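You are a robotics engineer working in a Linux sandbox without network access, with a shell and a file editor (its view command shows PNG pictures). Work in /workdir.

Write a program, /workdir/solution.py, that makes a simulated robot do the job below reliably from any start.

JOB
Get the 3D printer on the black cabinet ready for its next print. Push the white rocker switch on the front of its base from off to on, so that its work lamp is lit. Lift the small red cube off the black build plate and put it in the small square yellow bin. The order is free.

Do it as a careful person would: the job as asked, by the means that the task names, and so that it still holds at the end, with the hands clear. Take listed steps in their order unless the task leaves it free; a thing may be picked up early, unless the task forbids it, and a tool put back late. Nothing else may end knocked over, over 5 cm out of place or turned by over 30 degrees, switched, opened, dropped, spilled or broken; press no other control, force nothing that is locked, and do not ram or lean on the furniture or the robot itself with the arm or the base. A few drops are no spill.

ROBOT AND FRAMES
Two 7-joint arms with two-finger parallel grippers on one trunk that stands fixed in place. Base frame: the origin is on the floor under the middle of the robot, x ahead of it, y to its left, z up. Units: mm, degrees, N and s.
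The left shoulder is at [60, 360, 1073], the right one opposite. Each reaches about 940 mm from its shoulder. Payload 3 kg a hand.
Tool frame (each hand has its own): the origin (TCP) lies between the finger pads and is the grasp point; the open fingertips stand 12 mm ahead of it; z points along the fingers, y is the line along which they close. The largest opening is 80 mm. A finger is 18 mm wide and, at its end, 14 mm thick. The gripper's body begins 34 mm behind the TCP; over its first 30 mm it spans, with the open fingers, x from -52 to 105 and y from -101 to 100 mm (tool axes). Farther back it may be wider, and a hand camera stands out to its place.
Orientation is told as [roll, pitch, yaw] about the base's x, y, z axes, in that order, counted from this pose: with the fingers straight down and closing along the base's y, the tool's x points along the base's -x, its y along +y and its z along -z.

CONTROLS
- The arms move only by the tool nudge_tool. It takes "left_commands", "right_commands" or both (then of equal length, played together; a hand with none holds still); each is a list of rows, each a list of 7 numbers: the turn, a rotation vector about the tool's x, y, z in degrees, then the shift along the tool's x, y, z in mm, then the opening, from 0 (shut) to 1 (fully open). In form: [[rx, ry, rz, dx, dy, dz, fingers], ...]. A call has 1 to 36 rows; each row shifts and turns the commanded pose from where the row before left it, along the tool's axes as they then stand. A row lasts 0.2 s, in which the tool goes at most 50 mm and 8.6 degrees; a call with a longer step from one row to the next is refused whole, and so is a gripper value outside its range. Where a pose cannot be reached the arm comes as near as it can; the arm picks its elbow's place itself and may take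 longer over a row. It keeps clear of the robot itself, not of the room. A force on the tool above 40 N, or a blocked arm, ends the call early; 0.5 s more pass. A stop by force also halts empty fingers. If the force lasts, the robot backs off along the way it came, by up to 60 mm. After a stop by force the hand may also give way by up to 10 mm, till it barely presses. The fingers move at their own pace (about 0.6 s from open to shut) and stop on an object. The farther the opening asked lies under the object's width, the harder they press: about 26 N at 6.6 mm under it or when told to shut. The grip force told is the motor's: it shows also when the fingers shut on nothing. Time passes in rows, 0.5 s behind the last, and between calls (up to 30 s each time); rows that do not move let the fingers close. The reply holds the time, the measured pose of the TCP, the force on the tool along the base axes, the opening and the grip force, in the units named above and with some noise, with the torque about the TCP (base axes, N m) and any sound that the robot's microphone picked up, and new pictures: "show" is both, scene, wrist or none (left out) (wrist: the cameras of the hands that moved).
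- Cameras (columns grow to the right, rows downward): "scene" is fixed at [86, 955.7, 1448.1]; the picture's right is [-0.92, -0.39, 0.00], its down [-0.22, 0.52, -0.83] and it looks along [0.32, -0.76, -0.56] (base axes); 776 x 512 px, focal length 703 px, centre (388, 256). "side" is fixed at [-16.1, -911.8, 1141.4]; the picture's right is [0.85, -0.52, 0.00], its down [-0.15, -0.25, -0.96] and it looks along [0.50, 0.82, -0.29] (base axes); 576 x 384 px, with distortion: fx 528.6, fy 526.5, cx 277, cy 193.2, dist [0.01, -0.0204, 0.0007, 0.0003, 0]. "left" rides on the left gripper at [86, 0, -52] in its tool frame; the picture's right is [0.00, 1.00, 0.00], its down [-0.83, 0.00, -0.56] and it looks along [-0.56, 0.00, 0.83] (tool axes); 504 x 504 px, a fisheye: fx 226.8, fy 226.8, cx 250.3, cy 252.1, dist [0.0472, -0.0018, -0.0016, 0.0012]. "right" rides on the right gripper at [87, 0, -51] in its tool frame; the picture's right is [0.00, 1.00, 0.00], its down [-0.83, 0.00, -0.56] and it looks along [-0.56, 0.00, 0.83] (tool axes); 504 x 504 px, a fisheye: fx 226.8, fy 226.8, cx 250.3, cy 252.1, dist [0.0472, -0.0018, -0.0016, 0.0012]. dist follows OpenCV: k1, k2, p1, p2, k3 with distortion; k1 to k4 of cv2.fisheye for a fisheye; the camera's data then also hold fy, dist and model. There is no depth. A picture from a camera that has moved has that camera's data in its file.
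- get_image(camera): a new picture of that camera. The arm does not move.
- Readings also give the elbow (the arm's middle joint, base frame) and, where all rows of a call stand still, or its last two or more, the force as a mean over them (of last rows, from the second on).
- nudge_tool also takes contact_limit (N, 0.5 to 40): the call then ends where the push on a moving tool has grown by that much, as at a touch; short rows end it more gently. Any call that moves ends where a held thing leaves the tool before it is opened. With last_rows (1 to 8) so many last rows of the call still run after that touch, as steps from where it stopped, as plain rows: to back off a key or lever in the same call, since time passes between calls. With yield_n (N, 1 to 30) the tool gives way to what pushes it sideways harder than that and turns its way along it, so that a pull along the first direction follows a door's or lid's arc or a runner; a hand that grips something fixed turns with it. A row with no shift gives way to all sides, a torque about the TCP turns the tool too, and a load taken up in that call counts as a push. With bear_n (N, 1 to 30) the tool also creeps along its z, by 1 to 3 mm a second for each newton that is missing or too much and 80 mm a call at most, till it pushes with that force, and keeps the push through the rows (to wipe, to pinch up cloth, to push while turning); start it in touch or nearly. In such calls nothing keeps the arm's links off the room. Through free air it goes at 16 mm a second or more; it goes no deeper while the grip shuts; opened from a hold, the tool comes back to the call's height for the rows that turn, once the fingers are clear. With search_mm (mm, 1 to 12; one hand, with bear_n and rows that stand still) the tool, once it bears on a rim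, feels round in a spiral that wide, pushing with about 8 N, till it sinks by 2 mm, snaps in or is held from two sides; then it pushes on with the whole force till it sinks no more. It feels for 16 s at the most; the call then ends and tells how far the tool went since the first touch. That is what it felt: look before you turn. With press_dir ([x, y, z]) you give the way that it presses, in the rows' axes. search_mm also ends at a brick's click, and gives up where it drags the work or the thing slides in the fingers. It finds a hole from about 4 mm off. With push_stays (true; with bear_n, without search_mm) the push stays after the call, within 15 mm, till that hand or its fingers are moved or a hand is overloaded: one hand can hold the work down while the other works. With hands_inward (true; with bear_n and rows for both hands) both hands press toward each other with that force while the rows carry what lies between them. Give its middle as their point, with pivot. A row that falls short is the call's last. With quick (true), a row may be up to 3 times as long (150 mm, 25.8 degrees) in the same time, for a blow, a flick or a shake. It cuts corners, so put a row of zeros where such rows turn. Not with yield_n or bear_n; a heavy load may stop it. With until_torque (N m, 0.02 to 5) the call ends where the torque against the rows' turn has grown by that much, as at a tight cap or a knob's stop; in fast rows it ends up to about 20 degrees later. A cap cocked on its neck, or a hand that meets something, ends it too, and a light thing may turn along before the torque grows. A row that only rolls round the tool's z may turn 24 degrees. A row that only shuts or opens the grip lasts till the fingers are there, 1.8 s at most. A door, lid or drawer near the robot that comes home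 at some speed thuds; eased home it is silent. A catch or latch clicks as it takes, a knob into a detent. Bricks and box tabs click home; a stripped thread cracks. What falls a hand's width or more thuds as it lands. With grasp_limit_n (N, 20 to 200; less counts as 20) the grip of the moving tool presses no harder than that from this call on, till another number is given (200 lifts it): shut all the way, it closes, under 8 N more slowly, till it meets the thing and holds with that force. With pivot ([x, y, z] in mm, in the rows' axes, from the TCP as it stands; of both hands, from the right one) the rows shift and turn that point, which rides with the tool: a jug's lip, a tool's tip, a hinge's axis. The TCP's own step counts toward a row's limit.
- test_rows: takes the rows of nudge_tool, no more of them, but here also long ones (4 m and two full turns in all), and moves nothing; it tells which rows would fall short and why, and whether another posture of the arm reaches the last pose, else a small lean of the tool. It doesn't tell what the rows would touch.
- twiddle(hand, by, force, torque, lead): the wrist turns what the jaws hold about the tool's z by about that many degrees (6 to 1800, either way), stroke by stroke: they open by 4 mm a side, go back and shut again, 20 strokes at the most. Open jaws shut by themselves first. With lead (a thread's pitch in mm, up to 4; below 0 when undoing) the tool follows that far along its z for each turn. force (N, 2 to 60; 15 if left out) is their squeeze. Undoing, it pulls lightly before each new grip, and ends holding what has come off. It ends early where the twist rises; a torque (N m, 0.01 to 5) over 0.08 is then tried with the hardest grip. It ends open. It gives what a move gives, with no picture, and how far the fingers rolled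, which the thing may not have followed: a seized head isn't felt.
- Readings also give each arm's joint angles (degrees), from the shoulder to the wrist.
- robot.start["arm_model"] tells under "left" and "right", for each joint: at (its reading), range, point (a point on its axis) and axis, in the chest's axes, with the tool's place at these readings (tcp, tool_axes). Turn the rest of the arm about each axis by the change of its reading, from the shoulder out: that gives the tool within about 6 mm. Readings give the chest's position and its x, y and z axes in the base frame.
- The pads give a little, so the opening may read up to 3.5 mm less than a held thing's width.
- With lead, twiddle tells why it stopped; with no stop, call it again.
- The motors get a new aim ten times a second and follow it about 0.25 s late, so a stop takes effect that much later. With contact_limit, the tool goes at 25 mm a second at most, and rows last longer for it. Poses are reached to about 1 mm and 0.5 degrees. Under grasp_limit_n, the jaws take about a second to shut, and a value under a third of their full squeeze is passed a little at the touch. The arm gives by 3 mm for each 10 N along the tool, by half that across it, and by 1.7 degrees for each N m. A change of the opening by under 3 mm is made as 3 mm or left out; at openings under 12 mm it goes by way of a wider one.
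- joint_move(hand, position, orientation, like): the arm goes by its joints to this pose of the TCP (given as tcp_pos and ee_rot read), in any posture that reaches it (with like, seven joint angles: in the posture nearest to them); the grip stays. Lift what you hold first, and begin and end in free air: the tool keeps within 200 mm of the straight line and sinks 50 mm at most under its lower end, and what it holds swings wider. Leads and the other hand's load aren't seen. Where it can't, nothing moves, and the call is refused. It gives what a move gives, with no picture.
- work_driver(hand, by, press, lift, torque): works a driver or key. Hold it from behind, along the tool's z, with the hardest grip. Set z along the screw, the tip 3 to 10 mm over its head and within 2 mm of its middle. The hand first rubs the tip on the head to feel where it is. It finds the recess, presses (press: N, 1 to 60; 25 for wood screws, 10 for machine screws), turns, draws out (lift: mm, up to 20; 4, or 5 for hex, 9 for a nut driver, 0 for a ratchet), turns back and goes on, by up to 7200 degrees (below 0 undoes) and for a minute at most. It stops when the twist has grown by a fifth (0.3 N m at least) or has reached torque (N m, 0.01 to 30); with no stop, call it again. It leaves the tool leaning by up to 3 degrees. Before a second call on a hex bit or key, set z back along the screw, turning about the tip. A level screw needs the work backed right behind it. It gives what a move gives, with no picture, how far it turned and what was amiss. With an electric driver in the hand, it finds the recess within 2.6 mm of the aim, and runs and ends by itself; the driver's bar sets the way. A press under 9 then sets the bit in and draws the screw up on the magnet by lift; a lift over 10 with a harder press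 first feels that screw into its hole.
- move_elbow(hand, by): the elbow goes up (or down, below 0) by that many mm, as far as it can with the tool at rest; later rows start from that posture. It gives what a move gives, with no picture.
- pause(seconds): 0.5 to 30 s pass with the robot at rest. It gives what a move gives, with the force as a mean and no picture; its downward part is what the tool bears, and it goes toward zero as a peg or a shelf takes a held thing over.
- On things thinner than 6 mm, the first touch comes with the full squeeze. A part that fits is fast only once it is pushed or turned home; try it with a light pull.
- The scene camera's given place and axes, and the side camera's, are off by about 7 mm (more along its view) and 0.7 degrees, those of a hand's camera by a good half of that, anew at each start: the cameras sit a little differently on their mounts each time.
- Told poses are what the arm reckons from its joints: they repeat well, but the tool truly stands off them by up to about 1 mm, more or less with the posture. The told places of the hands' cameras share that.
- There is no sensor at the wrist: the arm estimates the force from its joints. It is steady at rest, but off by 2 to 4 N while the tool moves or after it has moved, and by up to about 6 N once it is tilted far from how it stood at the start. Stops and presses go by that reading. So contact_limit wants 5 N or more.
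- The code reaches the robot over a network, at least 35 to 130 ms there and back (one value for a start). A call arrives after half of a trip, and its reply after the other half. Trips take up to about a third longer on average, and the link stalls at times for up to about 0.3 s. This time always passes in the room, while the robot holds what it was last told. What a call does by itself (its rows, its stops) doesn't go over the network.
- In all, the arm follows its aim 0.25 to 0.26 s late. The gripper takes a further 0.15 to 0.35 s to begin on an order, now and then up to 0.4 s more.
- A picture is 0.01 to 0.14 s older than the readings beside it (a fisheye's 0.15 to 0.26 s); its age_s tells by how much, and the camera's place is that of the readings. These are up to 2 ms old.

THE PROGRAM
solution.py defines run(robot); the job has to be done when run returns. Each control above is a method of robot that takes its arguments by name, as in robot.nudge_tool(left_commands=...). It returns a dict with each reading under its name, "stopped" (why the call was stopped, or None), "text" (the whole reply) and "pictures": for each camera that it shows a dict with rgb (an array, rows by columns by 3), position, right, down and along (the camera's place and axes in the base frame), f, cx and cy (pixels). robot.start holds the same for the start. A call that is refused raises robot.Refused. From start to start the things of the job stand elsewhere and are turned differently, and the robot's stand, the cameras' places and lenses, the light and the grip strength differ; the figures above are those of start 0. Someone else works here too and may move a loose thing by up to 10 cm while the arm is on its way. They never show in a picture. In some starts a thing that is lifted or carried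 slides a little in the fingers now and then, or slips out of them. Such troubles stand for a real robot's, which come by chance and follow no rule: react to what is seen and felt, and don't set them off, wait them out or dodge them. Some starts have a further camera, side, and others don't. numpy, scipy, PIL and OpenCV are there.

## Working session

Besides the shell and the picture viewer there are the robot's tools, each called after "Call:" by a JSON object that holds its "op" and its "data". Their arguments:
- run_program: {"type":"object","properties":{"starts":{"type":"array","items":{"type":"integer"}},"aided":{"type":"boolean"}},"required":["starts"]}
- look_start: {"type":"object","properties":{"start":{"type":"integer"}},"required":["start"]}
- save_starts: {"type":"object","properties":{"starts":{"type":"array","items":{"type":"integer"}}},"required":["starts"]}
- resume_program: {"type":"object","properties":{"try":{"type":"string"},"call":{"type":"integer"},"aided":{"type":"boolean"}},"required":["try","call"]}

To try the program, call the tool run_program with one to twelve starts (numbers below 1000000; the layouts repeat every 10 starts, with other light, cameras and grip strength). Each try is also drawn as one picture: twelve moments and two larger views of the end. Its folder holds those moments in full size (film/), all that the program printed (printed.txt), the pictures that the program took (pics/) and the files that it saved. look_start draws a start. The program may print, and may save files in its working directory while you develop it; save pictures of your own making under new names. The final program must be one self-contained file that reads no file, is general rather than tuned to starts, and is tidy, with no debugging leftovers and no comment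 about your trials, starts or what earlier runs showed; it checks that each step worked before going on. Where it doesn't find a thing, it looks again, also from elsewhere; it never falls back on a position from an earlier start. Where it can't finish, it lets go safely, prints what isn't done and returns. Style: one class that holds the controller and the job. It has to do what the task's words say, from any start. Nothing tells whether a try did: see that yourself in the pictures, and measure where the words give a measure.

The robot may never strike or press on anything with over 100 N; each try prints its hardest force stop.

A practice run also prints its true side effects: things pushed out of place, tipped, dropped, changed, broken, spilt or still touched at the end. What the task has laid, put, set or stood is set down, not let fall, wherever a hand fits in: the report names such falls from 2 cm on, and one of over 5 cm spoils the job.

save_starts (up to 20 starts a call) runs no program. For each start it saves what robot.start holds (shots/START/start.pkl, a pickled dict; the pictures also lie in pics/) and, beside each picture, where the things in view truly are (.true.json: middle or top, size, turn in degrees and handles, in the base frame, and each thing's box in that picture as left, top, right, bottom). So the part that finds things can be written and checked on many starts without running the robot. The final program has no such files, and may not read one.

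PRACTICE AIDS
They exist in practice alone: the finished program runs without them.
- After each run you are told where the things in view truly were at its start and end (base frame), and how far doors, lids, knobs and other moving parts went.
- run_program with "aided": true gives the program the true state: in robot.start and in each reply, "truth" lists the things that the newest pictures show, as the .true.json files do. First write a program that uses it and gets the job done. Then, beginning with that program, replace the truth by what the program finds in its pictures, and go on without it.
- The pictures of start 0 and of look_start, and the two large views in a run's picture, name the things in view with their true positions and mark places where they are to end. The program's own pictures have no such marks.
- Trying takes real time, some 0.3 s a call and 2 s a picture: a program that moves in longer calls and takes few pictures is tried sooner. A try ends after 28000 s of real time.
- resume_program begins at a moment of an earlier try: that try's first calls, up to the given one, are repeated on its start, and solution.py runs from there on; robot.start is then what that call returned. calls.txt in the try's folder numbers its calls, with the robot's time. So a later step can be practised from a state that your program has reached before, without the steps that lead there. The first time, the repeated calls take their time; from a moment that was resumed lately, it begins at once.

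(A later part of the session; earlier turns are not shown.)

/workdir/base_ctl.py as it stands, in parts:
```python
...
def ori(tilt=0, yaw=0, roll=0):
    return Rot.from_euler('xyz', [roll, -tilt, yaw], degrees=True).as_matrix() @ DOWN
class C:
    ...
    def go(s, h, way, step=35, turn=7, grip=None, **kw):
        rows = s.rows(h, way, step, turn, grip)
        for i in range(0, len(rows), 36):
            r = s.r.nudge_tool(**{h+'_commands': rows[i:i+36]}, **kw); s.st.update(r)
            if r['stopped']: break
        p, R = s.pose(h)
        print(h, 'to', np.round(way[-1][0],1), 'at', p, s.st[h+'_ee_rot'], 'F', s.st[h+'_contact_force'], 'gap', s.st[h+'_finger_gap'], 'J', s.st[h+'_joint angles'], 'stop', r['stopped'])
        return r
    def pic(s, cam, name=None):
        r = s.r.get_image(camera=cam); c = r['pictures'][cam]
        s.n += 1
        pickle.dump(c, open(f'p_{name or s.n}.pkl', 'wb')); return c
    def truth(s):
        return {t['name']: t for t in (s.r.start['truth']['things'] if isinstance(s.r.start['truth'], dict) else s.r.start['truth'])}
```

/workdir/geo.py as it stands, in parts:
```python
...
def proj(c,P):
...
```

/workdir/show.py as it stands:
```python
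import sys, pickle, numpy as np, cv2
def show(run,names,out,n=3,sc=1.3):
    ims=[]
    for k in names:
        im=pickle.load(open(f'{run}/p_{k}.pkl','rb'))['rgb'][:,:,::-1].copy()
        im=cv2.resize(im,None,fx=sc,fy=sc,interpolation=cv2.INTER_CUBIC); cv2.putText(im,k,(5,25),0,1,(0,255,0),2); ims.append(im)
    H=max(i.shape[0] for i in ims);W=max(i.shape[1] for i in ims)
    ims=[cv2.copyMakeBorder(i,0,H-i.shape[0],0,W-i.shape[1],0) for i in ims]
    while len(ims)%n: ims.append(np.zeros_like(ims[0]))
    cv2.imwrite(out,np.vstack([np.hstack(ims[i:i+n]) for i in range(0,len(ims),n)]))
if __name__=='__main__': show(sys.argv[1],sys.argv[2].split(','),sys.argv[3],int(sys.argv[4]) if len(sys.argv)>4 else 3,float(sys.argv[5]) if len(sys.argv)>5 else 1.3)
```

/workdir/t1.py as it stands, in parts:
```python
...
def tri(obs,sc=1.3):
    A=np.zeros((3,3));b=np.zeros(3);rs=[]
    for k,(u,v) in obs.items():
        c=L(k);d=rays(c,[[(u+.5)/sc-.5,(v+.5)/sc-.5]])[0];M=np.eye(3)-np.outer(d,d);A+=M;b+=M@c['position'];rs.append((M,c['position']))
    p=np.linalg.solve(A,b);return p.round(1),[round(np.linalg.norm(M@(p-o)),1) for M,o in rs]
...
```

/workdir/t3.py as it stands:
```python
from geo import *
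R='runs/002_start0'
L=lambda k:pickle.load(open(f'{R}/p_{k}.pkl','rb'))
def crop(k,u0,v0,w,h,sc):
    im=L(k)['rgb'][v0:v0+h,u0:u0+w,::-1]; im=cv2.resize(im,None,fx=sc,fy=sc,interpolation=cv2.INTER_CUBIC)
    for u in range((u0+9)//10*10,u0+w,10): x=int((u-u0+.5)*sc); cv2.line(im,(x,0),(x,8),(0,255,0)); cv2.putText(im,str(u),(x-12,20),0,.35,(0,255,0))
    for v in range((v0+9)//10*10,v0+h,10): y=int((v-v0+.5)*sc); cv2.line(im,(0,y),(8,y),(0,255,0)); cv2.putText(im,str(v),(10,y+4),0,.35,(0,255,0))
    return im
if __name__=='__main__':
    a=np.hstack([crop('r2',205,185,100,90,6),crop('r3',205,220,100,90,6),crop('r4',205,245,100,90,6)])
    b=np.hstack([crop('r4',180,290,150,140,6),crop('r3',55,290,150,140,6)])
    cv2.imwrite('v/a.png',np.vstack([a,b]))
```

View /workdir/v/a.png

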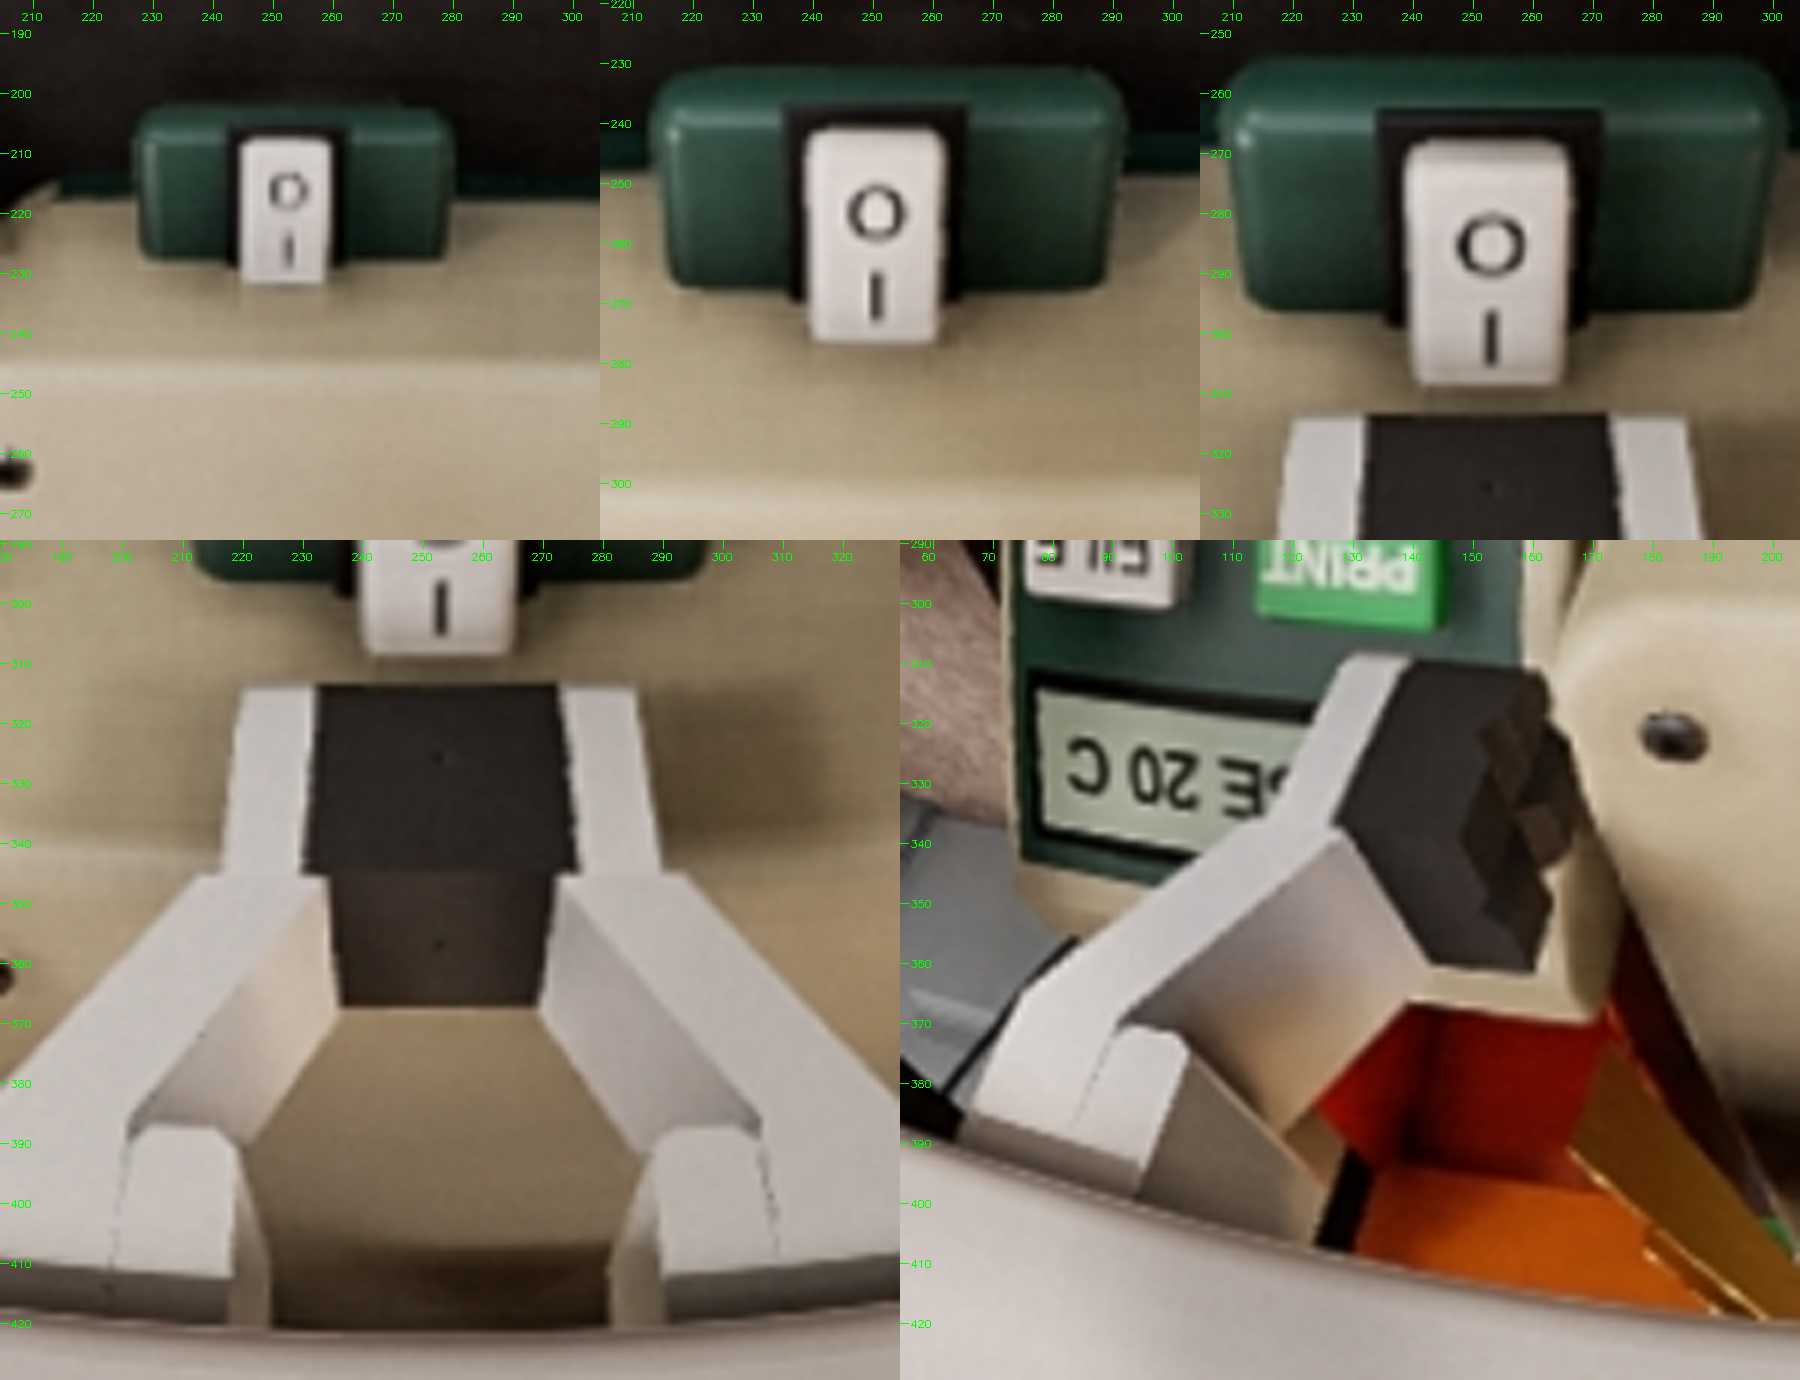

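```bash
cd /workdir; cat > t4.py <<'E'
exec(open('t1.py').read().split("print('lower'")[0])
for n,vs in dict(walltop=(245,300.5,339),wallbot=(217.5,248,268),ledgefar=(227.5,267.7,296.5),rockfar=(231.7,276.5,308.7),rocknear=(209,243,272),O=(216.3,255,285.3),I=(226.2,268.8,300.8),framenear=(205.5,237,263),framefar=(229,270,299)).items():
    print(n,tri(dict(r2=(252.5,vs[0]),r3=(250.7,vs[1]),r4=(253,vs[2])),1))
from base_ctl import *
c=L('r4');p=np.array([570.2,-150.4,689.8]);R=ori(0.2,0,0.1)
print(R.T@(c['position']-p))
for P in [(9,0,12),(9,8,12),(9,8,-6),(-9,8,-6),(9,14,12)]: print(P,proj(c,p+R@P))
E
python3 t4.py; python3 - <<'E'
import os;os.chdir('/workdir');import sys;sys.path.insert(0,'.')
from t3 import *
cv2.imwrite('v/a.png',np.vstack([np.hstack([crop('l1',200,220,100,120,5),crop('l2',200,205,100,120,5),crop('l3',200,210,100,120,5)]),np.hstack([crop('l4',200,120,100,120,5),crop('l5',200,60,100,120,5),crop('l6',170,0,100,120,5)])]))
E
```

```text
walltop (array([ 586.6, -150.3,  672.1]), [np.float64(0.2), np.float64(0.3), np.float64(0.2)])
wallbot (array([ 587.7, -149.8,  610. ]), [np.float64(0.3), np.float64(0.6), np.float64(0.4)])
ledgefar (array([ 583.3, -150.1,  643.2]), [np.float64(0.3), np.float64(0.3), np.float64(0.1)])
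rockfar (array([ 582.3, -150.2,  654. ]), [np.float64(0.2), np.float64(0.3), np.float64(0.1)])
rocknear (array([ 561. , -150.2,  646.3]), [np.float64(0.4), np.float64(0.5), np.float64(0.2)])
O (array([ 567.1, -150.2,  650.6]), [np.float64(0.3), np.float64(0.3), np.float64(0.0)])
I (array([ 576.6, -150.2,  653. ]), [np.float64(0.3), np.float64(0.3), np.float64(0.0)])
framenear (array([ 560.2, -150.2,  639.6]), [np.float64(0.3), np.float64(0.4), np.float64(0.0)])
framefar (array([ 584.6, -150.1,  644.1]), [np.float64(0.3), np.float64(0.3), np.float64(0.1)])
[ 86.52144857  -1.31045846 -51.30469409]
(9, 0, 12) [[253.41264549 317.8816476 ]]
(9, 8, 12) [[271.81448887 317.70658222]]
(9, 8, -6) [[274.8724236  353.58003604]]
(-9, 8, -6) [[271.59639023 373.7753936 ]]
(9, 14, 12) [[285.4719106  317.41863934]]
```

View /workdir/v/a.png

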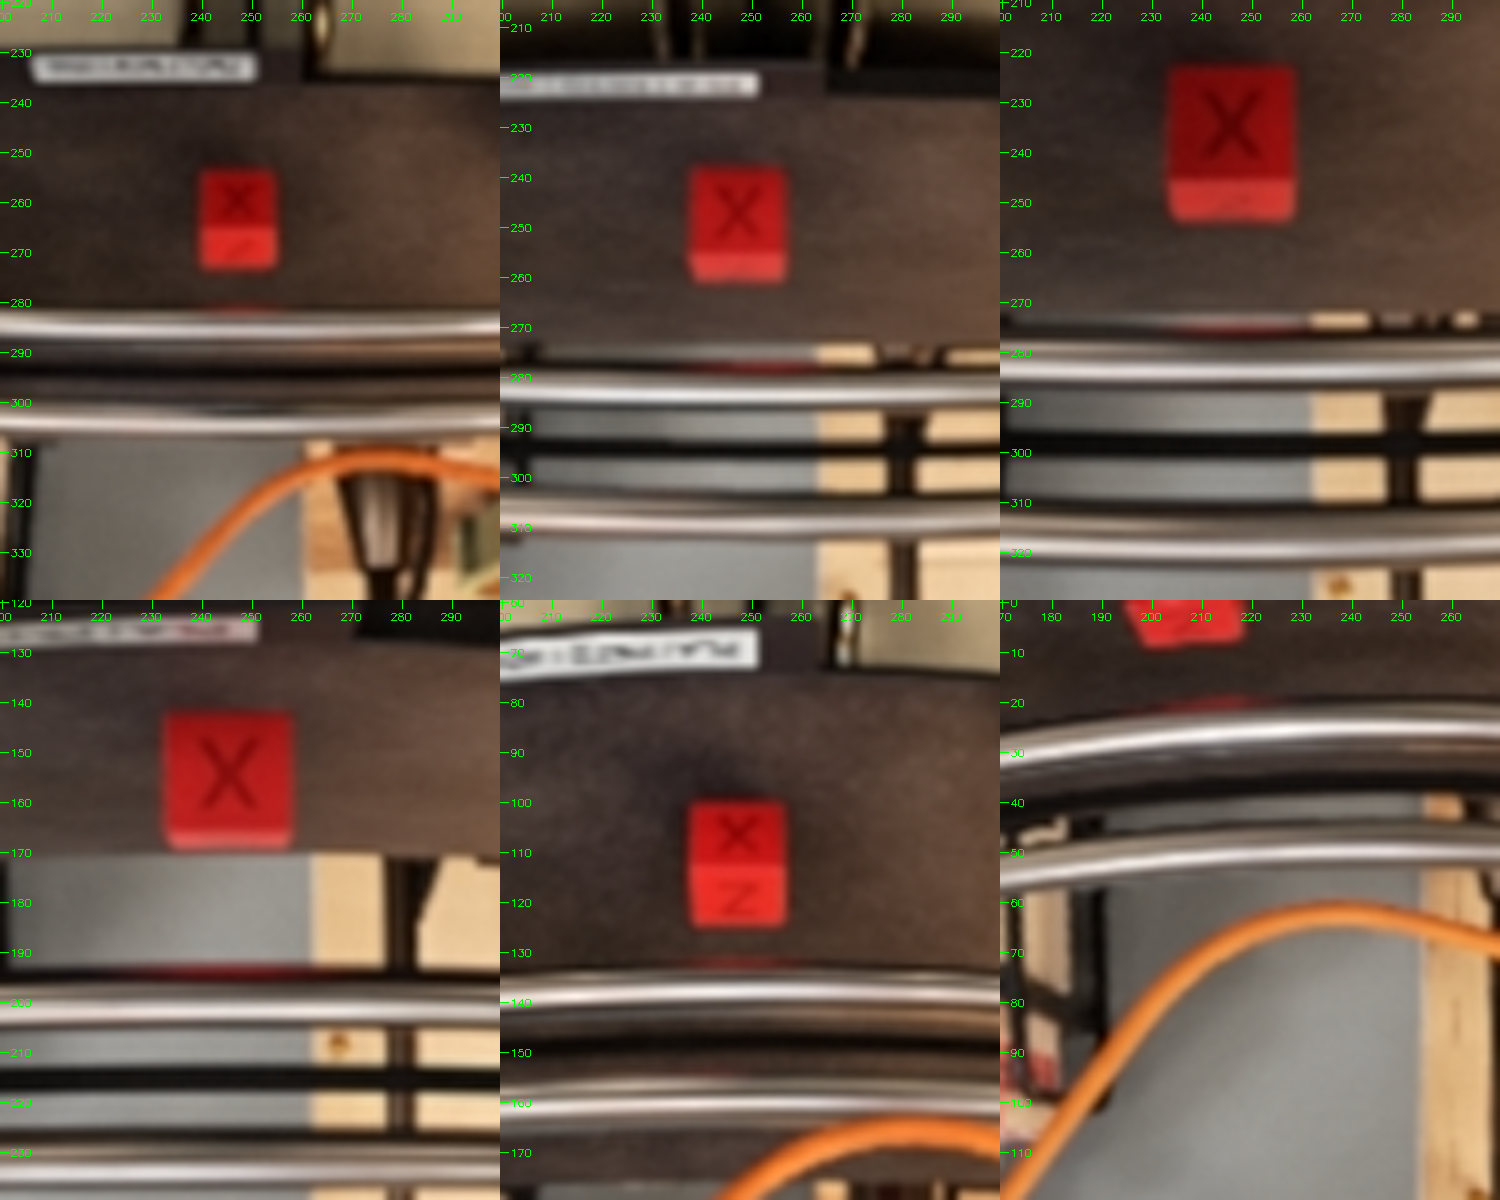

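```bash
cd /workdir; cat > t5.py <<'E'
exec(open('t1.py').read().split("print('lower'")[0])
K=['l1','l2','l3','l4','l5'];U=[247.3,247.5,246.2,245.2,247.5]
for n,vs in dict(cube_bot=(253.5,237.7,222.7,142,100),cube_edge=(265,255.3,245.5,166.3,112.5),cube_back=(273.3,261,254,169.5,124.8),
  lower=(283.8,281.3,281,198.8,136.3),upper=(303.5,307.6,316.5,231,159.2),belt=(293.3,294.2,298.5,215.2,148.5),tab=(229,216.3,None,None,None)).items():
    if n!='tab':print(n,tri({k:(u,v) for k,u,v in zip(K,U,vs)},1))
for k in K: print(k,L(k)['position'])
print(tri(dict(l3=(246,310)if 0 else (246,310),l4=(245,225.5),l2=(247,303),l5=(247,155)),1),tri(dict(l3=(246,323),l4=(245,236.5),l2=(247,312.3),l5=(247,163.5)),1))
E
python3 t5.py
```

```text
cube_bot (array([753. , -24.6, 732. ]), [np.float64(1.2), np.float64(1.4), np.float64(1.3), np.float64(0.5), np.float64(0.7)])
cube_edge (array([751.2, -24.5, 757.3]), [np.float64(1.3), np.float64(1.2), np.float64(1.1), np.float64(0.5), np.float64(0.8)])
cube_back (array([778.2, -24.9, 758.1]), [np.float64(1.2), np.float64(0.8), np.float64(1.3), np.float64(0.5), np.float64(1.0)])
lower (array([759.6, -24.5, 790.6]), [np.float64(0.8), np.float64(0.8), np.float64(1.3), np.float64(0.6), np.float64(0.6)])
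upper (array([761.3, -24.4, 825.1]), [np.float64(0.9), np.float64(0.5), np.float64(1.2), np.float64(1.0), np.float64(0.8)])
belt (array([761.9, -24.5, 807.7]), [np.float64(0.8), np.float64(0.9), np.float64(1.2), np.float64(0.8), np.float64(0.7)])
l1 [420.4 -21.  969.6]
l2 [459.6 -18.2 834.4]
l3 [540.3 -20.  825.1]
l4 [521.  -20.2 786.5]
l5 [503.5 -19.6 967.7]
(array([760.3, -24.7, 819. ]), [np.float64(1.2), np.float64(0.8), np.float64(0.6), np.float64(0.2)]) (array([760.6, -24.7, 831.2]), [np.float64(1.3), np.float64(1.0), np.float64(0.5), np.float64(0.3)])
```

```bash
cd /workdir; cat > t6.py <<'E'
import numpy as np, cv2
def T(P,a,t):
    a=np.radians(a);P=np.array(P,float);return np.stack([-P[:,0]*np.cos(a)+P[:,1]*np.sin(a),-P[:,0]*np.sin(a)-P[:,1]*np.cos(a)],1)+t
def box(c,w,h,ang):
    an=np.radians(ang);Rm=np.array([[np.cos(an),-np.sin(an)],[np.sin(an),np.cos(an)]]);return np.array([[-w,-h],[w,-h],[w,h],[-w,h]])/2@Rm.T+c
H=dict(body=[(19,-34),(-19,-34),(-31.5,-80),(-31.5,-100),(31.5,-100),(31.5,-80)],far=[(-52,-45),(-29,-45),(-29,-87),(-52,-87)],cam=box((86,-52),27,27,34),
 wrist=[(44,-100),(-44,-100),(-44,-290),(44,-290)],fing=[(9,12),(-9,12),(-10.5,-34),(10.5,-34)])
O=dict(rods=[(753.5,785.5),(765.5,785.5),(765.5,832.5),(753.5,832.5)],plate=[(686,733),(686,734.4),(1000,734.4),(1000,716),(702,716)],rail=[(520,680),(520,697),(1000,697),(1000,680)],cable=[(724,850),(734,850),(734,880),(724,880)])
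def dens(P):
    P=np.array(P,float);return np.vstack([np.linspace(P[i],P[(i+1)%len(P)],200) for i in range(len(P))])
def dist(A,B):
    B32=np.array(B,np.float32);A32=np.array(A,np.float32)
    return min(min(-cv2.pointPolygonTest(B32,tuple(map(float,p)),True) for p in dens(A)[::4]),min(-cv2.pointPolygonTest(A32,tuple(map(float,p)),True) for p in B))
cube=np.array([(750.5,734.4),(775.5,734.4),(775.5,759.4),(750.5,759.4)],np.float32)
for t in [(748,754),(750,752),(752,754),(748,758),(754,756)]:
  for a in (42,46,50,54,58):
    out={f'{h}-{o}':round(dist(T(P,a,t),Q)) for h,P in H.items() for o,Q in O.items()}
    ar=cv2.intersectConvexConvex(T([(9,12),(-9,12),(-9,-6),(9,-6)],a,t).astype(np.float32),cube)[0]
    print(t,a,round(ar),{k:v for k,v in out.items() if v<22})
E
python3 t6.py
cat base_ctl.py > solution.py; cat >> solution.py <<'E'
def run(robot):
    c = C(robot)
    cy = -20
    c.go('right', [([450,-330,1000], ori())])
    c.go('left', [([520,cy,950], ori(20)), ([620,cy,840], ori(50))])
    for a in (44,50,56):
        R = ori(a)
        c.go('left', [([700,cy,785], R)])
        print('--- tilt', a, 'down at x=735')
        c.go('left', [([735,cy,772], R)], step=10, contact_limit=6)
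        c.go('left', [([735,cy,740], R)], step=2, contact_limit=6)
        c.pic('left', f'd{a}'); c.pic('side', f'sd{a}')
        c.go('left', [([730,cy,760], R)], step=10)
        print('--- forward at z=758')
        c.go('left', [([735,cy,758], R)], step=10)
        c.go('left', [([775,cy,758], R)], step=2, contact_limit=6)
        print(c.st['left_wrist_torque'])
        c.pic('left', f'f{a}'); c.pic('scene', f'sf{a}')
        c.go('left', [([730,cy,762], R), ([700,cy,785], R)], step=10)
E
```

```text
(748, 754) 42 138 {'body-rods': 14, 'body-cable': 15, 'far-rods': -3, 'far-cable': -3, 'wrist-cable': 10, 'fing-rods': 15, 'fing-plate': 5}
(748, 754) 46 142 {'body-rods': 17, 'body-cable': 21, 'far-rods': 2, 'far-cable': 0, 'cam-plate': 20, 'cam-rail': 16, 'wrist-cable': 17, 'fing-rods': 16, 'fing-plate': 5}
(748, 754) 50 146 {'body-rods': 19, 'far-rods': 7, 'far-cable': 6, 'cam-plate': 18, 'cam-rail': 10, 'fing-rods': 18, 'fing-plate': 5}
(748, 754) 54 150 {'far-rods': 11, 'far-cable': 12, 'cam-plate': 17, 'cam-rail': 4, 'fing-rods': 19, 'fing-plate': 5}
(748, 754) 58 152 {'far-rods': 16, 'far-cable': 17, 'cam-plate': 18, 'cam-rail': -2, 'fing-rods': 20, 'fing-plate': 6}
(750, 752) 42 189 {'body-rods': 12, 'body-cable': 15, 'far-rods': -5, 'far-cable': -1, 'cam-plate': 20, 'cam-rail': 20, 'wrist-cable': 8, 'fing-rods': 15, 'fing-plate': 3}
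(750, 752) 46 192 {'body-rods': 15, 'body-cable': 21, 'far-rods': 0, 'far-cable': 0, 'cam-plate': 18, 'cam-rail': 14, 'wrist-cable': 15, 'fing-rods': 16, 'fing-plate': 3}
(750, 752) 50 195 {'body-rods': 17, 'far-rods': 5, 'far-cable': 6, 'cam-plate': 16, 'cam-rail': 8, 'fing-rods': 18, 'fing-plate': 3}
(750, 752) 54 197 {'body-rods': 20, 'far-rods': 9, 'far-cable': 12, 'cam-plate': 16, 'cam-rail': 2, 'fing-rods': 19, 'fing-plate': 3}
(750, 752) 58 199 {'body-plate': 20, 'far-rods': 14, 'far-cable': 17, 'cam-plate': 18, 'cam-rail': -4, 'fing-rods': 20, 'fing-plate': 4}
(752, 754) 42 214 {'body-rods': 10, 'body-cable': 12, 'far-rods': -6, 'far-cable': -3, 'cam-plate': 18, 'wrist-cable': 6, 'fing-rods': 12, 'fing-plate': 5}
(752, 754) 46 216 {'body-rods': 13, 'body-cable': 18, 'far-rods': -2, 'far-cable': -2, 'cam-plate': 16, 'cam-rail': 16, 'wrist-cable': 13, 'fing-rods': 14, 'fing-plate': 5}
(752, 754) 50 217 {'body-rods': 15, 'far-rods': 3, 'far-cable': 4, 'cam-plate': 14, 'cam-rail': 10, 'wrist-cable': 20, 'fing-rods': 15, 'fing-plate': 5}
(752, 754) 54 217 {'body-rods': 18, 'far-rods': 7, 'far-cable': 9, 'cam-plate': 14, 'cam-rail': 4, 'fing-rods': 16, 'fing-plate': 5}
(752, 754) 58 218 {'body-rods': 20, 'far-rods': 12, 'far-cable': 15, 'cam-plate': 15, 'cam-rail': -2, 'fing-rods': 18, 'fing-plate': 6}
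(748, 758) 42 111 {'body-rods': 14, 'body-cable': 12, 'far-rods': -3, 'far-cable': -5, 'wrist-cable': 10, 'fing-rods': 13, 'fing-plate': 9}
(748, 758) 46 114 {'body-rods': 17, 'body-cable': 18, 'far-rods': 2, 'far-cable': -2, 'cam-plate': 21, 'cam-rail': 20, 'wrist-cable': 17, 'fing-rods': 14, 'fing-plate': 9}
(748, 758) 50 117 {'body-rods': 19, 'far-rods': 7, 'far-cable': 3, 'cam-plate': 19, 'cam-rail': 14, 'fing-rods': 15, 'fing-plate': 9}
(748, 758) 54 117 {'far-rods': 11, 'far-cable': 8, 'cam-plate': 17, 'cam-rail': 8, 'fing-rods': 16, 'fing-plate': 9}
(748, 758) 58 116 {'far-rods': 16, 'far-cable': 13, 'cam-plate': 16, 'cam-rail': 2, 'fing-rods': 17, 'fing-plate': 10}
(754, 756) 42 223 {'body-rods': 8, 'body-cable': 9, 'far-rods': -6, 'far-cable': -4, 'cam-plate': 17, 'wrist-cable': 4, 'fing-rods': 9, 'fing-plate': 7}
(754, 756) 46 223 {'body-rods': 11, 'body-cable': 15, 'far-rods': -4, 'far-cable': -4, 'cam-plate': 14, 'cam-rail': 18, 'wrist-cable': 11, 'fing-rods': 11, 'fing-plate': 7}
(754, 756) 50 222 {'body-rods': 13, 'body-cable': 21, 'far-rods': 1, 'far-cable': 1, 'cam-plate': 12, 'cam-rail': 12, 'wrist-cable': 18, 'fing-rods': 12, 'fing-plate': 7}
(754, 756) 54 221 {'body-rods': 16, 'far-rods': 5, 'far-cable': 6, 'cam-plate': 11, 'cam-rail': 6, 'fing-rods': 14, 'fing-plate': 7}
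(754, 756) 58 220 {'body-rods': 18, 'far-rods': 10, 'far-cable': 12, 'cam-plate': 12, 'cam-rail': 0, 'fing-rods': 15, 'fing-plate': 8}
```

Call:
{"op": "run_program", "data": {"starts": [10], "aided": true}}

```text
start 10: the program ran to its end; ended at 46 s after 35 calls; force stops 0; side effects: none; picture: runs/003_start10/film.png
truly, at the start (base frame, mm): three-d printer light switch middle [575.0, -150.0, 651.0], turned to -12.0 degrees (shut -12.0, open 12.0); test cube middle [763.0, -20.0, 747.0], turned -90.0 degrees; printed bin middle [523.0, 334.0, 620.0], turned 85.0 degrees; filament feed tube middle [744.0, -302.0, 1018.0]; print head middle [716.0, -170.0, 831.0], slid to -0.0 (shut -14.0, open 280.0); filament dryer dry button middle [721.0, -397.0, 812.0], slid to -0.0 (shut 0.0, open 3.0); three-d printer print button middle [596.0, -236.0, 665.0], slid to -0.0 (shut 0.0, open 3.0); three-d printer file button middle [596.0, -274.0, 665.0], slid to -0.0 (shut 0.0, open 3.0); three-d printer heat button middle [578.0, -236.0, 649.0], slid to -0.0 (shut 0.0, open 3.0); print head cable middle [727.0, 25.0, 905.0]; three-d printer purge button middle [578.0, -274.0, 649.0], slid to -0.0 (shut 0.0, open 3.0); three-d printer belt knob middle [491.0, -16.0, 672.0], turned to 135.0 degrees (shut 0.0, open 270.0); tape scrap middle [476.0, -187.0, 600.0], turned -15.0 degrees; masking tape roll middle [533.0, -350.0, 620.0], turned 60.0 degrees; three-d printer power switch middle [650.0, 186.0, 646.0], turned to 12.0 degrees (shut -12.0, open 12.0); soldering mat middle [455.0, -558.0, 763.0], turned -89.0 degrees
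truly, at the end (base frame, mm): three-d printer light switch middle [575.0, -150.0, 651.0], turned to -12.0 degrees (shut -12.0, open 12.0); test cube middle [763.0, -20.0, 747.0], turned -90.0 degrees; printed bin middle [523.0, 334.0, 620.0], turned 85.0 degrees; printer gantry middle [787.0, 58.0, 814.0], slid to -0.1 (shut -16.0, open 240.0); print head cable middle [727.0, 25.0, 905.0]; build plate middle [844.0, -20.0, 733.0], turned -90.0 degrees; print head middle [716.0, -170.0, 831.0], slid to -0.0 (shut -14.0, open 280.0); print bed middle [857.0, -19.0, 725.0], slid to 0.0 (shut 0.0, open 270.0); three-d printer belt knob middle [491.0, -16.0, 672.0], turned to 135.0 degrees (shut 0.0, open 270.0); three-d printer power switch middle [650.0, 186.0, 646.0], turned to 12.0 degrees (shut -12.0, open 12.0); tape scrap middle [511.0, -39.0, 600.0], turned -65.0 degrees; black cabinet top drawer middle [664.0, -13.0, 520.0], slid to 0.0 (shut 0.0, open 360.0); three-d printer print button middle [596.0, -236.0, 665.0], slid to -0.0 (shut 0.0, open 3.0); three-d printer heat button middle [578.0, -236.0, 649.0], slid to -0.0 (shut 0.0, open 3.0); purge bin middle [725.0, -262.0, 660.0], turned -90.0 degrees; filament feed tube middle [744.0, -302.0, 1018.0]
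truly, parts that move: three-d printer light switch turns from -12 (shut) to 12 (open) degrees: -12 at the start, -12 to -12 on the way, -12 at the end; print head slides from -14 (shut) to 280 (open) mm: -0 at the start, -0 to -0 on the way, -0 at the end; filament dryer dry button slides from 0 (shut) to 3 (open) mm: -0 at the start, -0 to -0 on the way, -0 at the end; three-d printer print button slides from 0 (shut) to 3 (open) mm: -0 at the start, -0 to -0 on the way, -0 at the end; three-d printer file button slides from 0 (shut) to 3 (open) mm: -0 at the start, -0 to -0 on the way, -0 at the end; three-d printer heat button slides from 0 (shut) to 3 (open) mm: -0 at the start, -0 to -0 on the way, -0 at the end; three-d printer purge button slides from 0 (shut) to 3 (open) mm: -0 at the start, -0 to -0 on the way, -0 at the end; three-d printer belt knob turns from 0 (shut) to 270 (open) degrees: 135 at the start, 135 to 135 on the way, 135 at the end
19.6 748.8] [0.0, -50.4, 0.1] F [1.2, -0.5, 0.8] gap 79.9 J [-2.3, 72.0, 44.7, 82.9, -128.4, 47.0, 110.5] stop stopped in row 15 (left hand): the force on the tool changed by as much as was asked; the commanded pose now lies on the row's line, as far along as the tool got
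left to [730 -20 760] at [729.5 -20.5 759.9] [0.3, -50.0, -0.7] F [2.5, -0.8, 0.2] gap 79.9 J [-3.1, 70.0, 45.2, 85.3, -127.3, 47.0, 110.0] stop None
--- forward at z=758
left to [735 -20 758] at [734.6 -19.6 757.3] [0.3, -49.9, -0.2] F [2.1, -1.8, 1.9] gap 79.9 J [-2.7, 70.7, 45.0, 83.9, -127.0, 47.0, 109.6] stop None
left to [775 -20 758] at [755.2 -20.1 758.7] [-0.7, -50.1, 0.6] F [0.3, -0.6, 0.4] gap 79.9 J [-1.8, 73.0, 44.8, 78.8, -126.0, 44.8, 107.0] stop stopped in row 13 (left hand): the force on the tool changed by as much as was asked; the commanded pose now lies on the row's line, as far along as the tool got
[-0.07, 0.0, -0.11]
left to [700 -20 785] at [700.5 -19.4 784.6] [0.3, -49.7, -0.2] F [0.6, -1.4, 1.2] gap 79.9 J [-4.5, 63.5, 45.8, 93.8, -125.3, 49.3, 113.3] stop None
left to [700 -20 785] at [700.1 -20.8 786.3] [0.2, -56.1, -0.1] F [1.7, -2.3, 1.6] gap 79.9 J [-6.1, 65.6, 48.5, 95.9, -135.2, 55.2, 118.3] stop None
--- tilt 56 down at x=735
left to [735 -20 772] at [734.2 -19.2 770.5] [0.0, -56.1, 0.1] F [0.6, -0.8, 1.4] gap 79.9 J [-4.1, 70.3, 46.9, 87.0, -135.6, 51.5, 115.3] stop None
left to [735 -20 740] at [734.5 -20.5 753.1] [0.0, -55.6, -0.1] F [2.9, -3.2, 0.8] gap 79.9 J [-3.1, 72.3, 46.0, 85.0, -136.3, 50.7, 115.6] stop stopped in row 11 (left hand): the force on the tool changed by as much as was asked; the commanded pose now lies on the row's line, as far along as the tool got
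left to [730 -20 760] at [730.1 -19.6 760.8] [-0.3, -56.2, 0.2] F [4.3, -2.5, -0.7] gap 79.9 J [-3.7, 70.8, 46.2, 87.1, -136.6, 51.5, 116.7] stop None
--- forward at z=758
left to [735 -20 758] at [734.7 -20.7 757.3] [-0.3, -56.2, 0.2] F [2.3, -0.1, 1.7] gap 79.9 J [-3.2, 71.7, 45.9, 85.4, -136.6, 50.9, 116.2] stop None
left to [775 -20 758] at [762.2 -20.  757.6] [0.2, -56.2, -0.2] F [1.5, -1.3, 1.3] gap 79.9 J [-1.7, 74.5, 45.4, 78.4, -135.3, 48.0, 112.4] stop stopped in row 16 (left hand): the force on the tool changed by as much as was asked; the commanded pose now lies on the row's line, as far along as the tool got
[0.0, 0.13, -0.01]
left to [700 -20 785] at [700.4 -20.5 785.7] [0.3, -55.8, 0.0] F [1.3, -3.1, 0.2] gap 79.9 J [-4.8, 64.4, 46.9, 95.5, -133.6, 54.1, 118.9] stop None
```

```bash
cd /workdir; cut -c1-175 runs/003_start10/printed.txt; python3 show.py runs/003_start10 d50,f50,d56,sd50,sf50,sd56 v/a.png 3 0.85
```

```text
right to [ 450 -330 1000] at [ 450.  -329.7  999.8] [0.1, 0.0, 0.0] F [-2.0, 1.4, 1.8] gap 79.9 J [5.8, -21.8, -1.5, 152.9, -0.5, 48.8, 4.8] stop None
left to [620 -20 840] at [620.5 -19.7 840.3] [0.0, -50.1, 0.1] F [1.1, -0.1, 1.7] gap 79.9 J [-11.3, 52.5, 54.3, 112.5, -122.9, 56.4, 118.5] stop None
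left to [700 -20 785] at [699.4 -20.4 785. ] [-0.2, -43.9, 0.1] F [0.3, -0.2, 2.0] gap 79.9 J [-7.0, 65.6, 49.1, 92.8, -118.9, 48.4, 105.5] stop None
--- tilt 44 down at x=735
left to [735 -20 772] at [734.5 -20.  771.7] [0.4, -44.1, -0.3] F [1.4, -2.1, -0.5] gap 79.9 J [-5.2, 70.9, 48.6, 83.9, -118.6, 46.8, 100.3] stop None
left to [735 -20 740] at [734.9 -20.2 749.1] [-0.2, -43.9, 0.1] F [0.9, -1.5, 1.4] gap 79.9 J [-4.0, 73.3, 47.2, 81.6, -120.0, 45.6, 101.6] stop stopped in row 14 (left hand):
left to [730 -20 760] at [729.3 -19.8 759.8] [-0.3, -43.9, 0.2] F [0.6, -1.4, -1.7] gap 79.9 J [-4.7, 71.4, 47.6, 84.0, -119.5, 46.0, 102.1] stop None
--- forward at z=758
left to [735 -20 758] at [735.1 -20.2 758. ] [0.4, -44.0, -0.3] F [-0.7, -2.4, 1.2] gap 79.9 J [-4.1, 72.1, 47.3, 82.4, -119.2, 46.0, 101.1] stop None
left to [775 -20 758] at [747.5 -20.3 757.6] [0.4, -44.1, -0.3] F [-1.0, -1.9, 0.9] gap 79.9 J [-3.3, 73.5, 47.1, 79.2, -118.3, 45.1, 99.0] stop stopped in row 8 (left hand): 
[0.2, 0.04, -0.13]
left to [700 -20 785] at [699.7 -19.5 785.2] [-0.3, -44.0, 0.2] F [1.3, -1.7, 0.6] gap 79.9 J [-6.5, 64.9, 48.2, 92.8, -118.5, 47.6, 106.1] stop None
left to [700 -20 785] at [700.8 -20.4 785.7] [-0.1, -49.7, 0.1] F [1.6, -1.2, 1.0] gap 79.9 J [-5.0, 63.9, 46.5, 93.8, -125.6, 49.5, 113.0] stop None
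--- tilt 50 down at x=735
left to [735 -20 772] at [733.8 -20.3 771.7] [0.2, -49.9, -0.1] F [-0.3, -0.4, 1.4] gap 79.9 J [-2.9, 68.7, 45.0, 85.2, -125.4, 46.9, 109.3] stop None
left to [735 -20 740] at [735.5 -19.6 748.8] [0.0, -50.4, 0.1] F [1.2, -0.5, 0.8] gap 79.9 J [-2.3, 72.0, 44.7, 82.9, -128.4, 47.0, 110.5] stop stopped in row 15 (left hand): 
left to [730 -20 760] at [729.5 -20.5 759.9] [0.3, -50.0, -0.7] F [2.5, -0.8, 0.2] gap 79.9 J [-3.1, 70.0, 45.2, 85.3, -127.3, 47.0, 110.0] stop None
--- forward at z=758
left to [735 -20 758] at [734.6 -19.6 757.3] [0.3, -49.9, -0.2] F [2.1, -1.8, 1.9] gap 79.9 J [-2.7, 70.7, 45.0, 83.9, -127.0, 47.0, 109.6] stop None
left to [775 -20 758] at [755.2 -20.1 758.7] [-0.7, -50.1, 0.6] F [0.3, -0.6, 0.4] gap 79.9 J [-1.8, 73.0, 44.8, 78.8, -126.0, 44.8, 107.0] stop stopped in row 13 (left hand):
[-0.07, 0.0, -0.11]
left to [700 -20 785] at [700.5 -19.4 784.6] [0.3, -49.7, -0.2] F [0.6, -1.4, 1.2] gap 79.9 J [-4.5, 63.5, 45.8, 93.8, -125.3, 49.3, 113.3] stop None
left to [700 -20 785] at [700.1 -20.8 786.3] [0.2, -56.1, -0.1] F [1.7, -2.3, 1.6] gap 79.9 J [-6.1, 65.6, 48.5, 95.9, -135.2, 55.2, 118.3] stop None
--- tilt 56 down at x=735
left to [735 -20 772] at [734.2 -19.2 770.5] [0.0, -56.1, 0.1] F [0.6, -0.8, 1.4] gap 79.9 J [-4.1, 70.3, 46.9, 87.0, -135.6, 51.5, 115.3] stop None
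left to [735 -20 740] at [734.5 -20.5 753.1] [0.0, -55.6, -0.1] F [2.9, -3.2, 0.8] gap 79.9 J [-3.1, 72.3, 46.0, 85.0, -136.3, 50.7, 115.6] stop stopped in row 11 (left hand):
left to [730 -20 760] at [730.1 -19.6 760.8] [-0.3, -56.2, 0.2] F [4.3, -2.5, -0.7] gap 79.9 J [-3.7, 70.8, 46.2, 87.1, -136.6, 51.5, 116.7] stop None
--- forward at z=758
left to [735 -20 758] at [734.7 -20.7 757.3] [-0.3, -56.2, 0.2] F [2.3, -0.1, 1.7] gap 79.9 J [-3.2, 71.7, 45.9, 85.4, -136.6, 50.9, 116.2] stop None
left to [775 -20 758] at [762.2 -20.  757.6] [0.2, -56.2, -0.2] F [1.5, -1.3, 1.3] gap 79.9 J [-1.7, 74.5, 45.4, 78.4, -135.3, 48.0, 112.4] stop stopped in row 16 (left hand):
[0.0, 0.13, -0.01]
left to [700 -20 785] at [700.4 -20.5 785.7] [0.3, -55.8, 0.0] F [1.3, -3.1, 0.2] gap 79.9 J [-4.8, 64.4, 46.9, 95.5, -133.6, 54.1, 118.9] stop None
```

View /workdir/v/a.png

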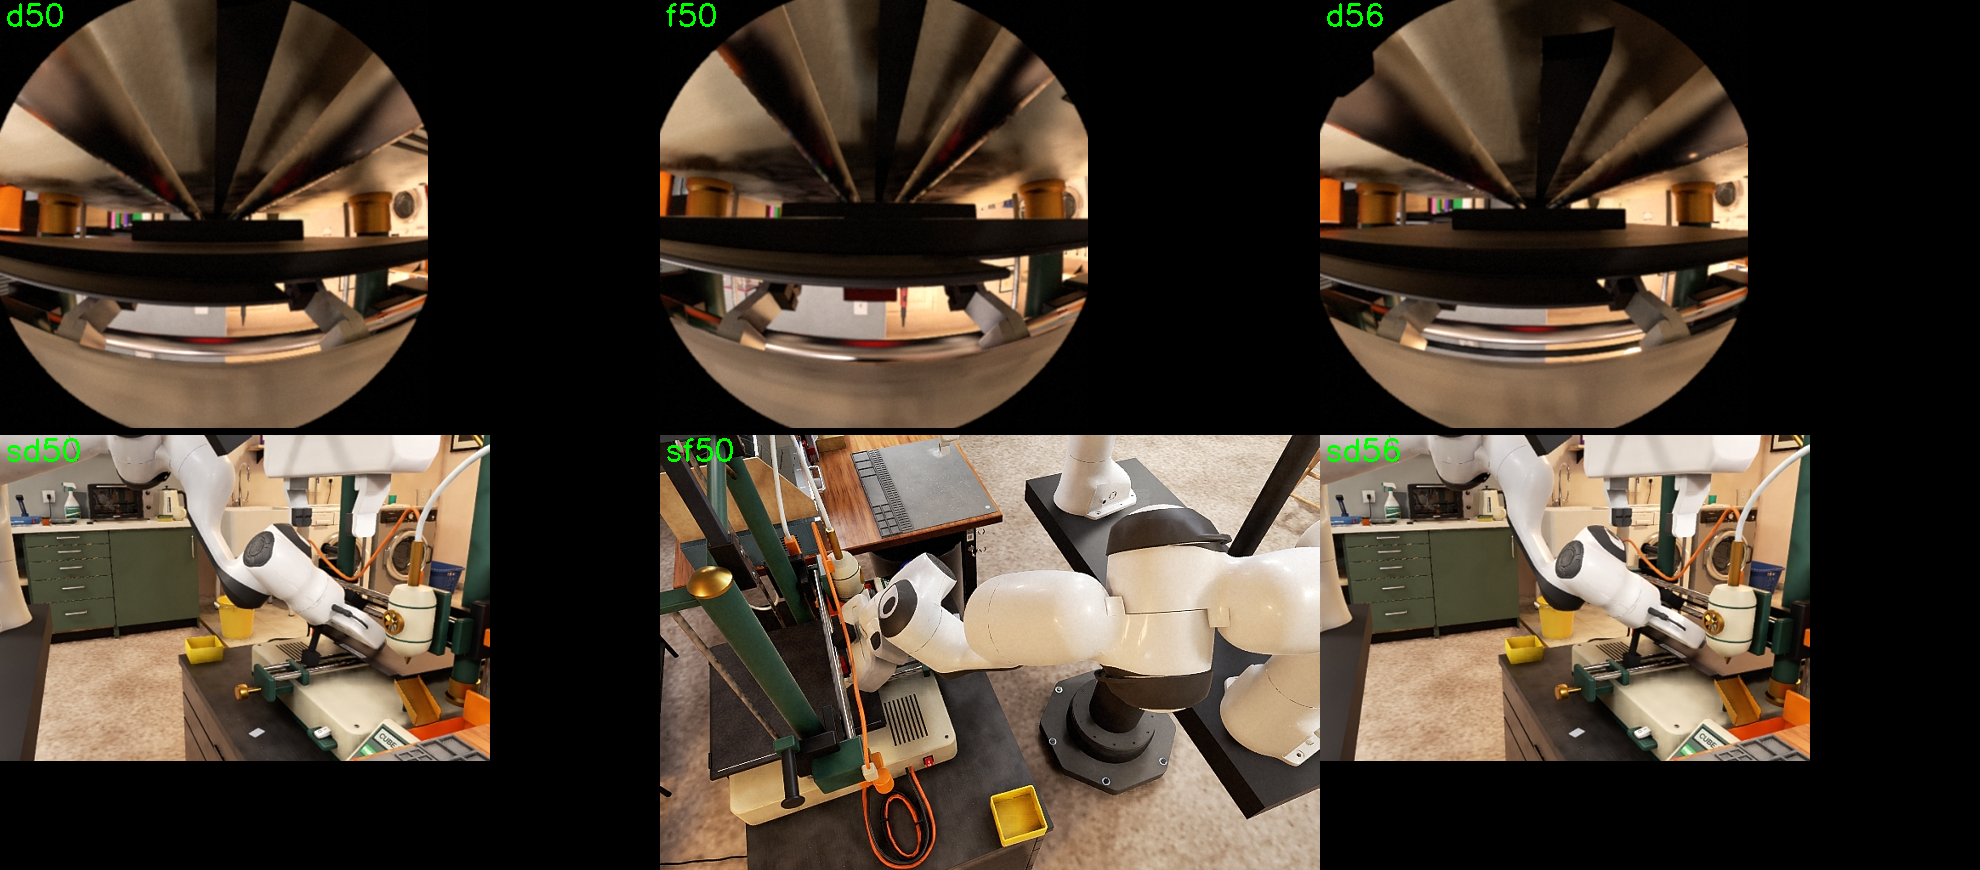

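```bash
cd /workdir; cat base_ctl.py > solution.py; cat >> solution.py <<'E'
def extra(r):
    print('   EXTRA', [l for l in r['text'].split('\n') if not l.startswith(('left_','right_','chest','time'))], [k for k in r if not k.startswith(('left_','right_','chest','time'))])
def run(robot):
    c = C(robot)
    T = c.truth(); sw = np.array(T['three-d printer light switch']['pivot']); cu = np.array(T['test cube']['centre']); b = np.array(T['printed bin']['centre'])
    R = ori(-8)
    c.go('right', [([520,sw[1],900], ori()), ([565,sw[1],720], R)], grip=0); c.pic('right','a0'); c.pic('scene','s0')
    c.go('right', [([575.5,sw[1],690], R)], step=10); c.pic('right','a1')
    c.go('right', [([575.5,sw[1],674], R)], step=3, contact_limit=6)
    for i in range(16):
        r = robot.nudge_tool(right_commands=[[0,0,0,*map(float,R.T@[0,0,-0.8]),0]]); c.st.update(r)
        print(r['right_tcp_pos'], r['right_contact_force'], r['right_wrist_torque']); extra(r)
        if r['right_contact_force'][2] > 15: break
    c.pic('right','a2'); c.pic('side','s1')
    c.go('right', [([575.5,sw[1],690], R)], step=10); c.pic('right','a3')
    c.go('right', [([565,sw[1],720], R)]); c.pic('right','a4');  c.pic('scene','s2')
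    c.go('right', [([520,sw[1],900], ori()), ([450,-330,1000], ori())])
    R = ori(53); cy = cu[1]
    c.go('left', [([520,cy,950], ori(20)), ([620,cy,850], R)]); c.pic('left','l1')
    c.go('left', [([680,cy,810], R)]); c.pic('left','l2')
    c.go('left', [([705,cy,785], R)], grip=.6); c.pic('left','l3')
    c.go('left', [([752,cy,755], R)], step=5, contact_limit=8)
    r = robot.nudge_tool(left_commands=[[0,0,0,0,0,0,0]]*3); c.st.update(r); c.grip['left']=0; print(r['text'])
    for i in range(5):
        r = robot.nudge_tool(left_commands=[[0,0,0,*map(float,R.T@[-.5,0,1.2]),0]]); c.st.update(r)
        print(r['left_tcp_pos'], r['left_contact_force'], r['left_wrist_torque'], r['left_finger_gap'], r['left_grasp_force']); extra(r)
    c.go('left', [([700,cy,778], R)], step=8, contact_limit=10); c.pic('left','l4')
    c.go('left', [([630,cy,810], R), ([b[0],b[1],760], ori(20))]); c.pic('left','l5')
    c.go('left', [([b[0]-8,b[1],680], ori(20))]); c.pic('left','l6')
    r = c.go('left', [([b[0]-8,b[1],620], ori(20))], step=3, contact_limit=6); c.pic('left','l7')
    r = robot.nudge_tool(left_commands=[[0,0,0,0,0,0,.43]]*3); c.st.update(r); c.grip['left']=.43; extra(r)
    c.go('left', [([b[0]-8,b[1],700], ori(20))], step=10); c.pic('left','l8')
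    c.go('left', [([b[0]+20,b[1],800], ori(0))], grip=1); c.pic('left','l9')
E
```

```text
(no output)
```

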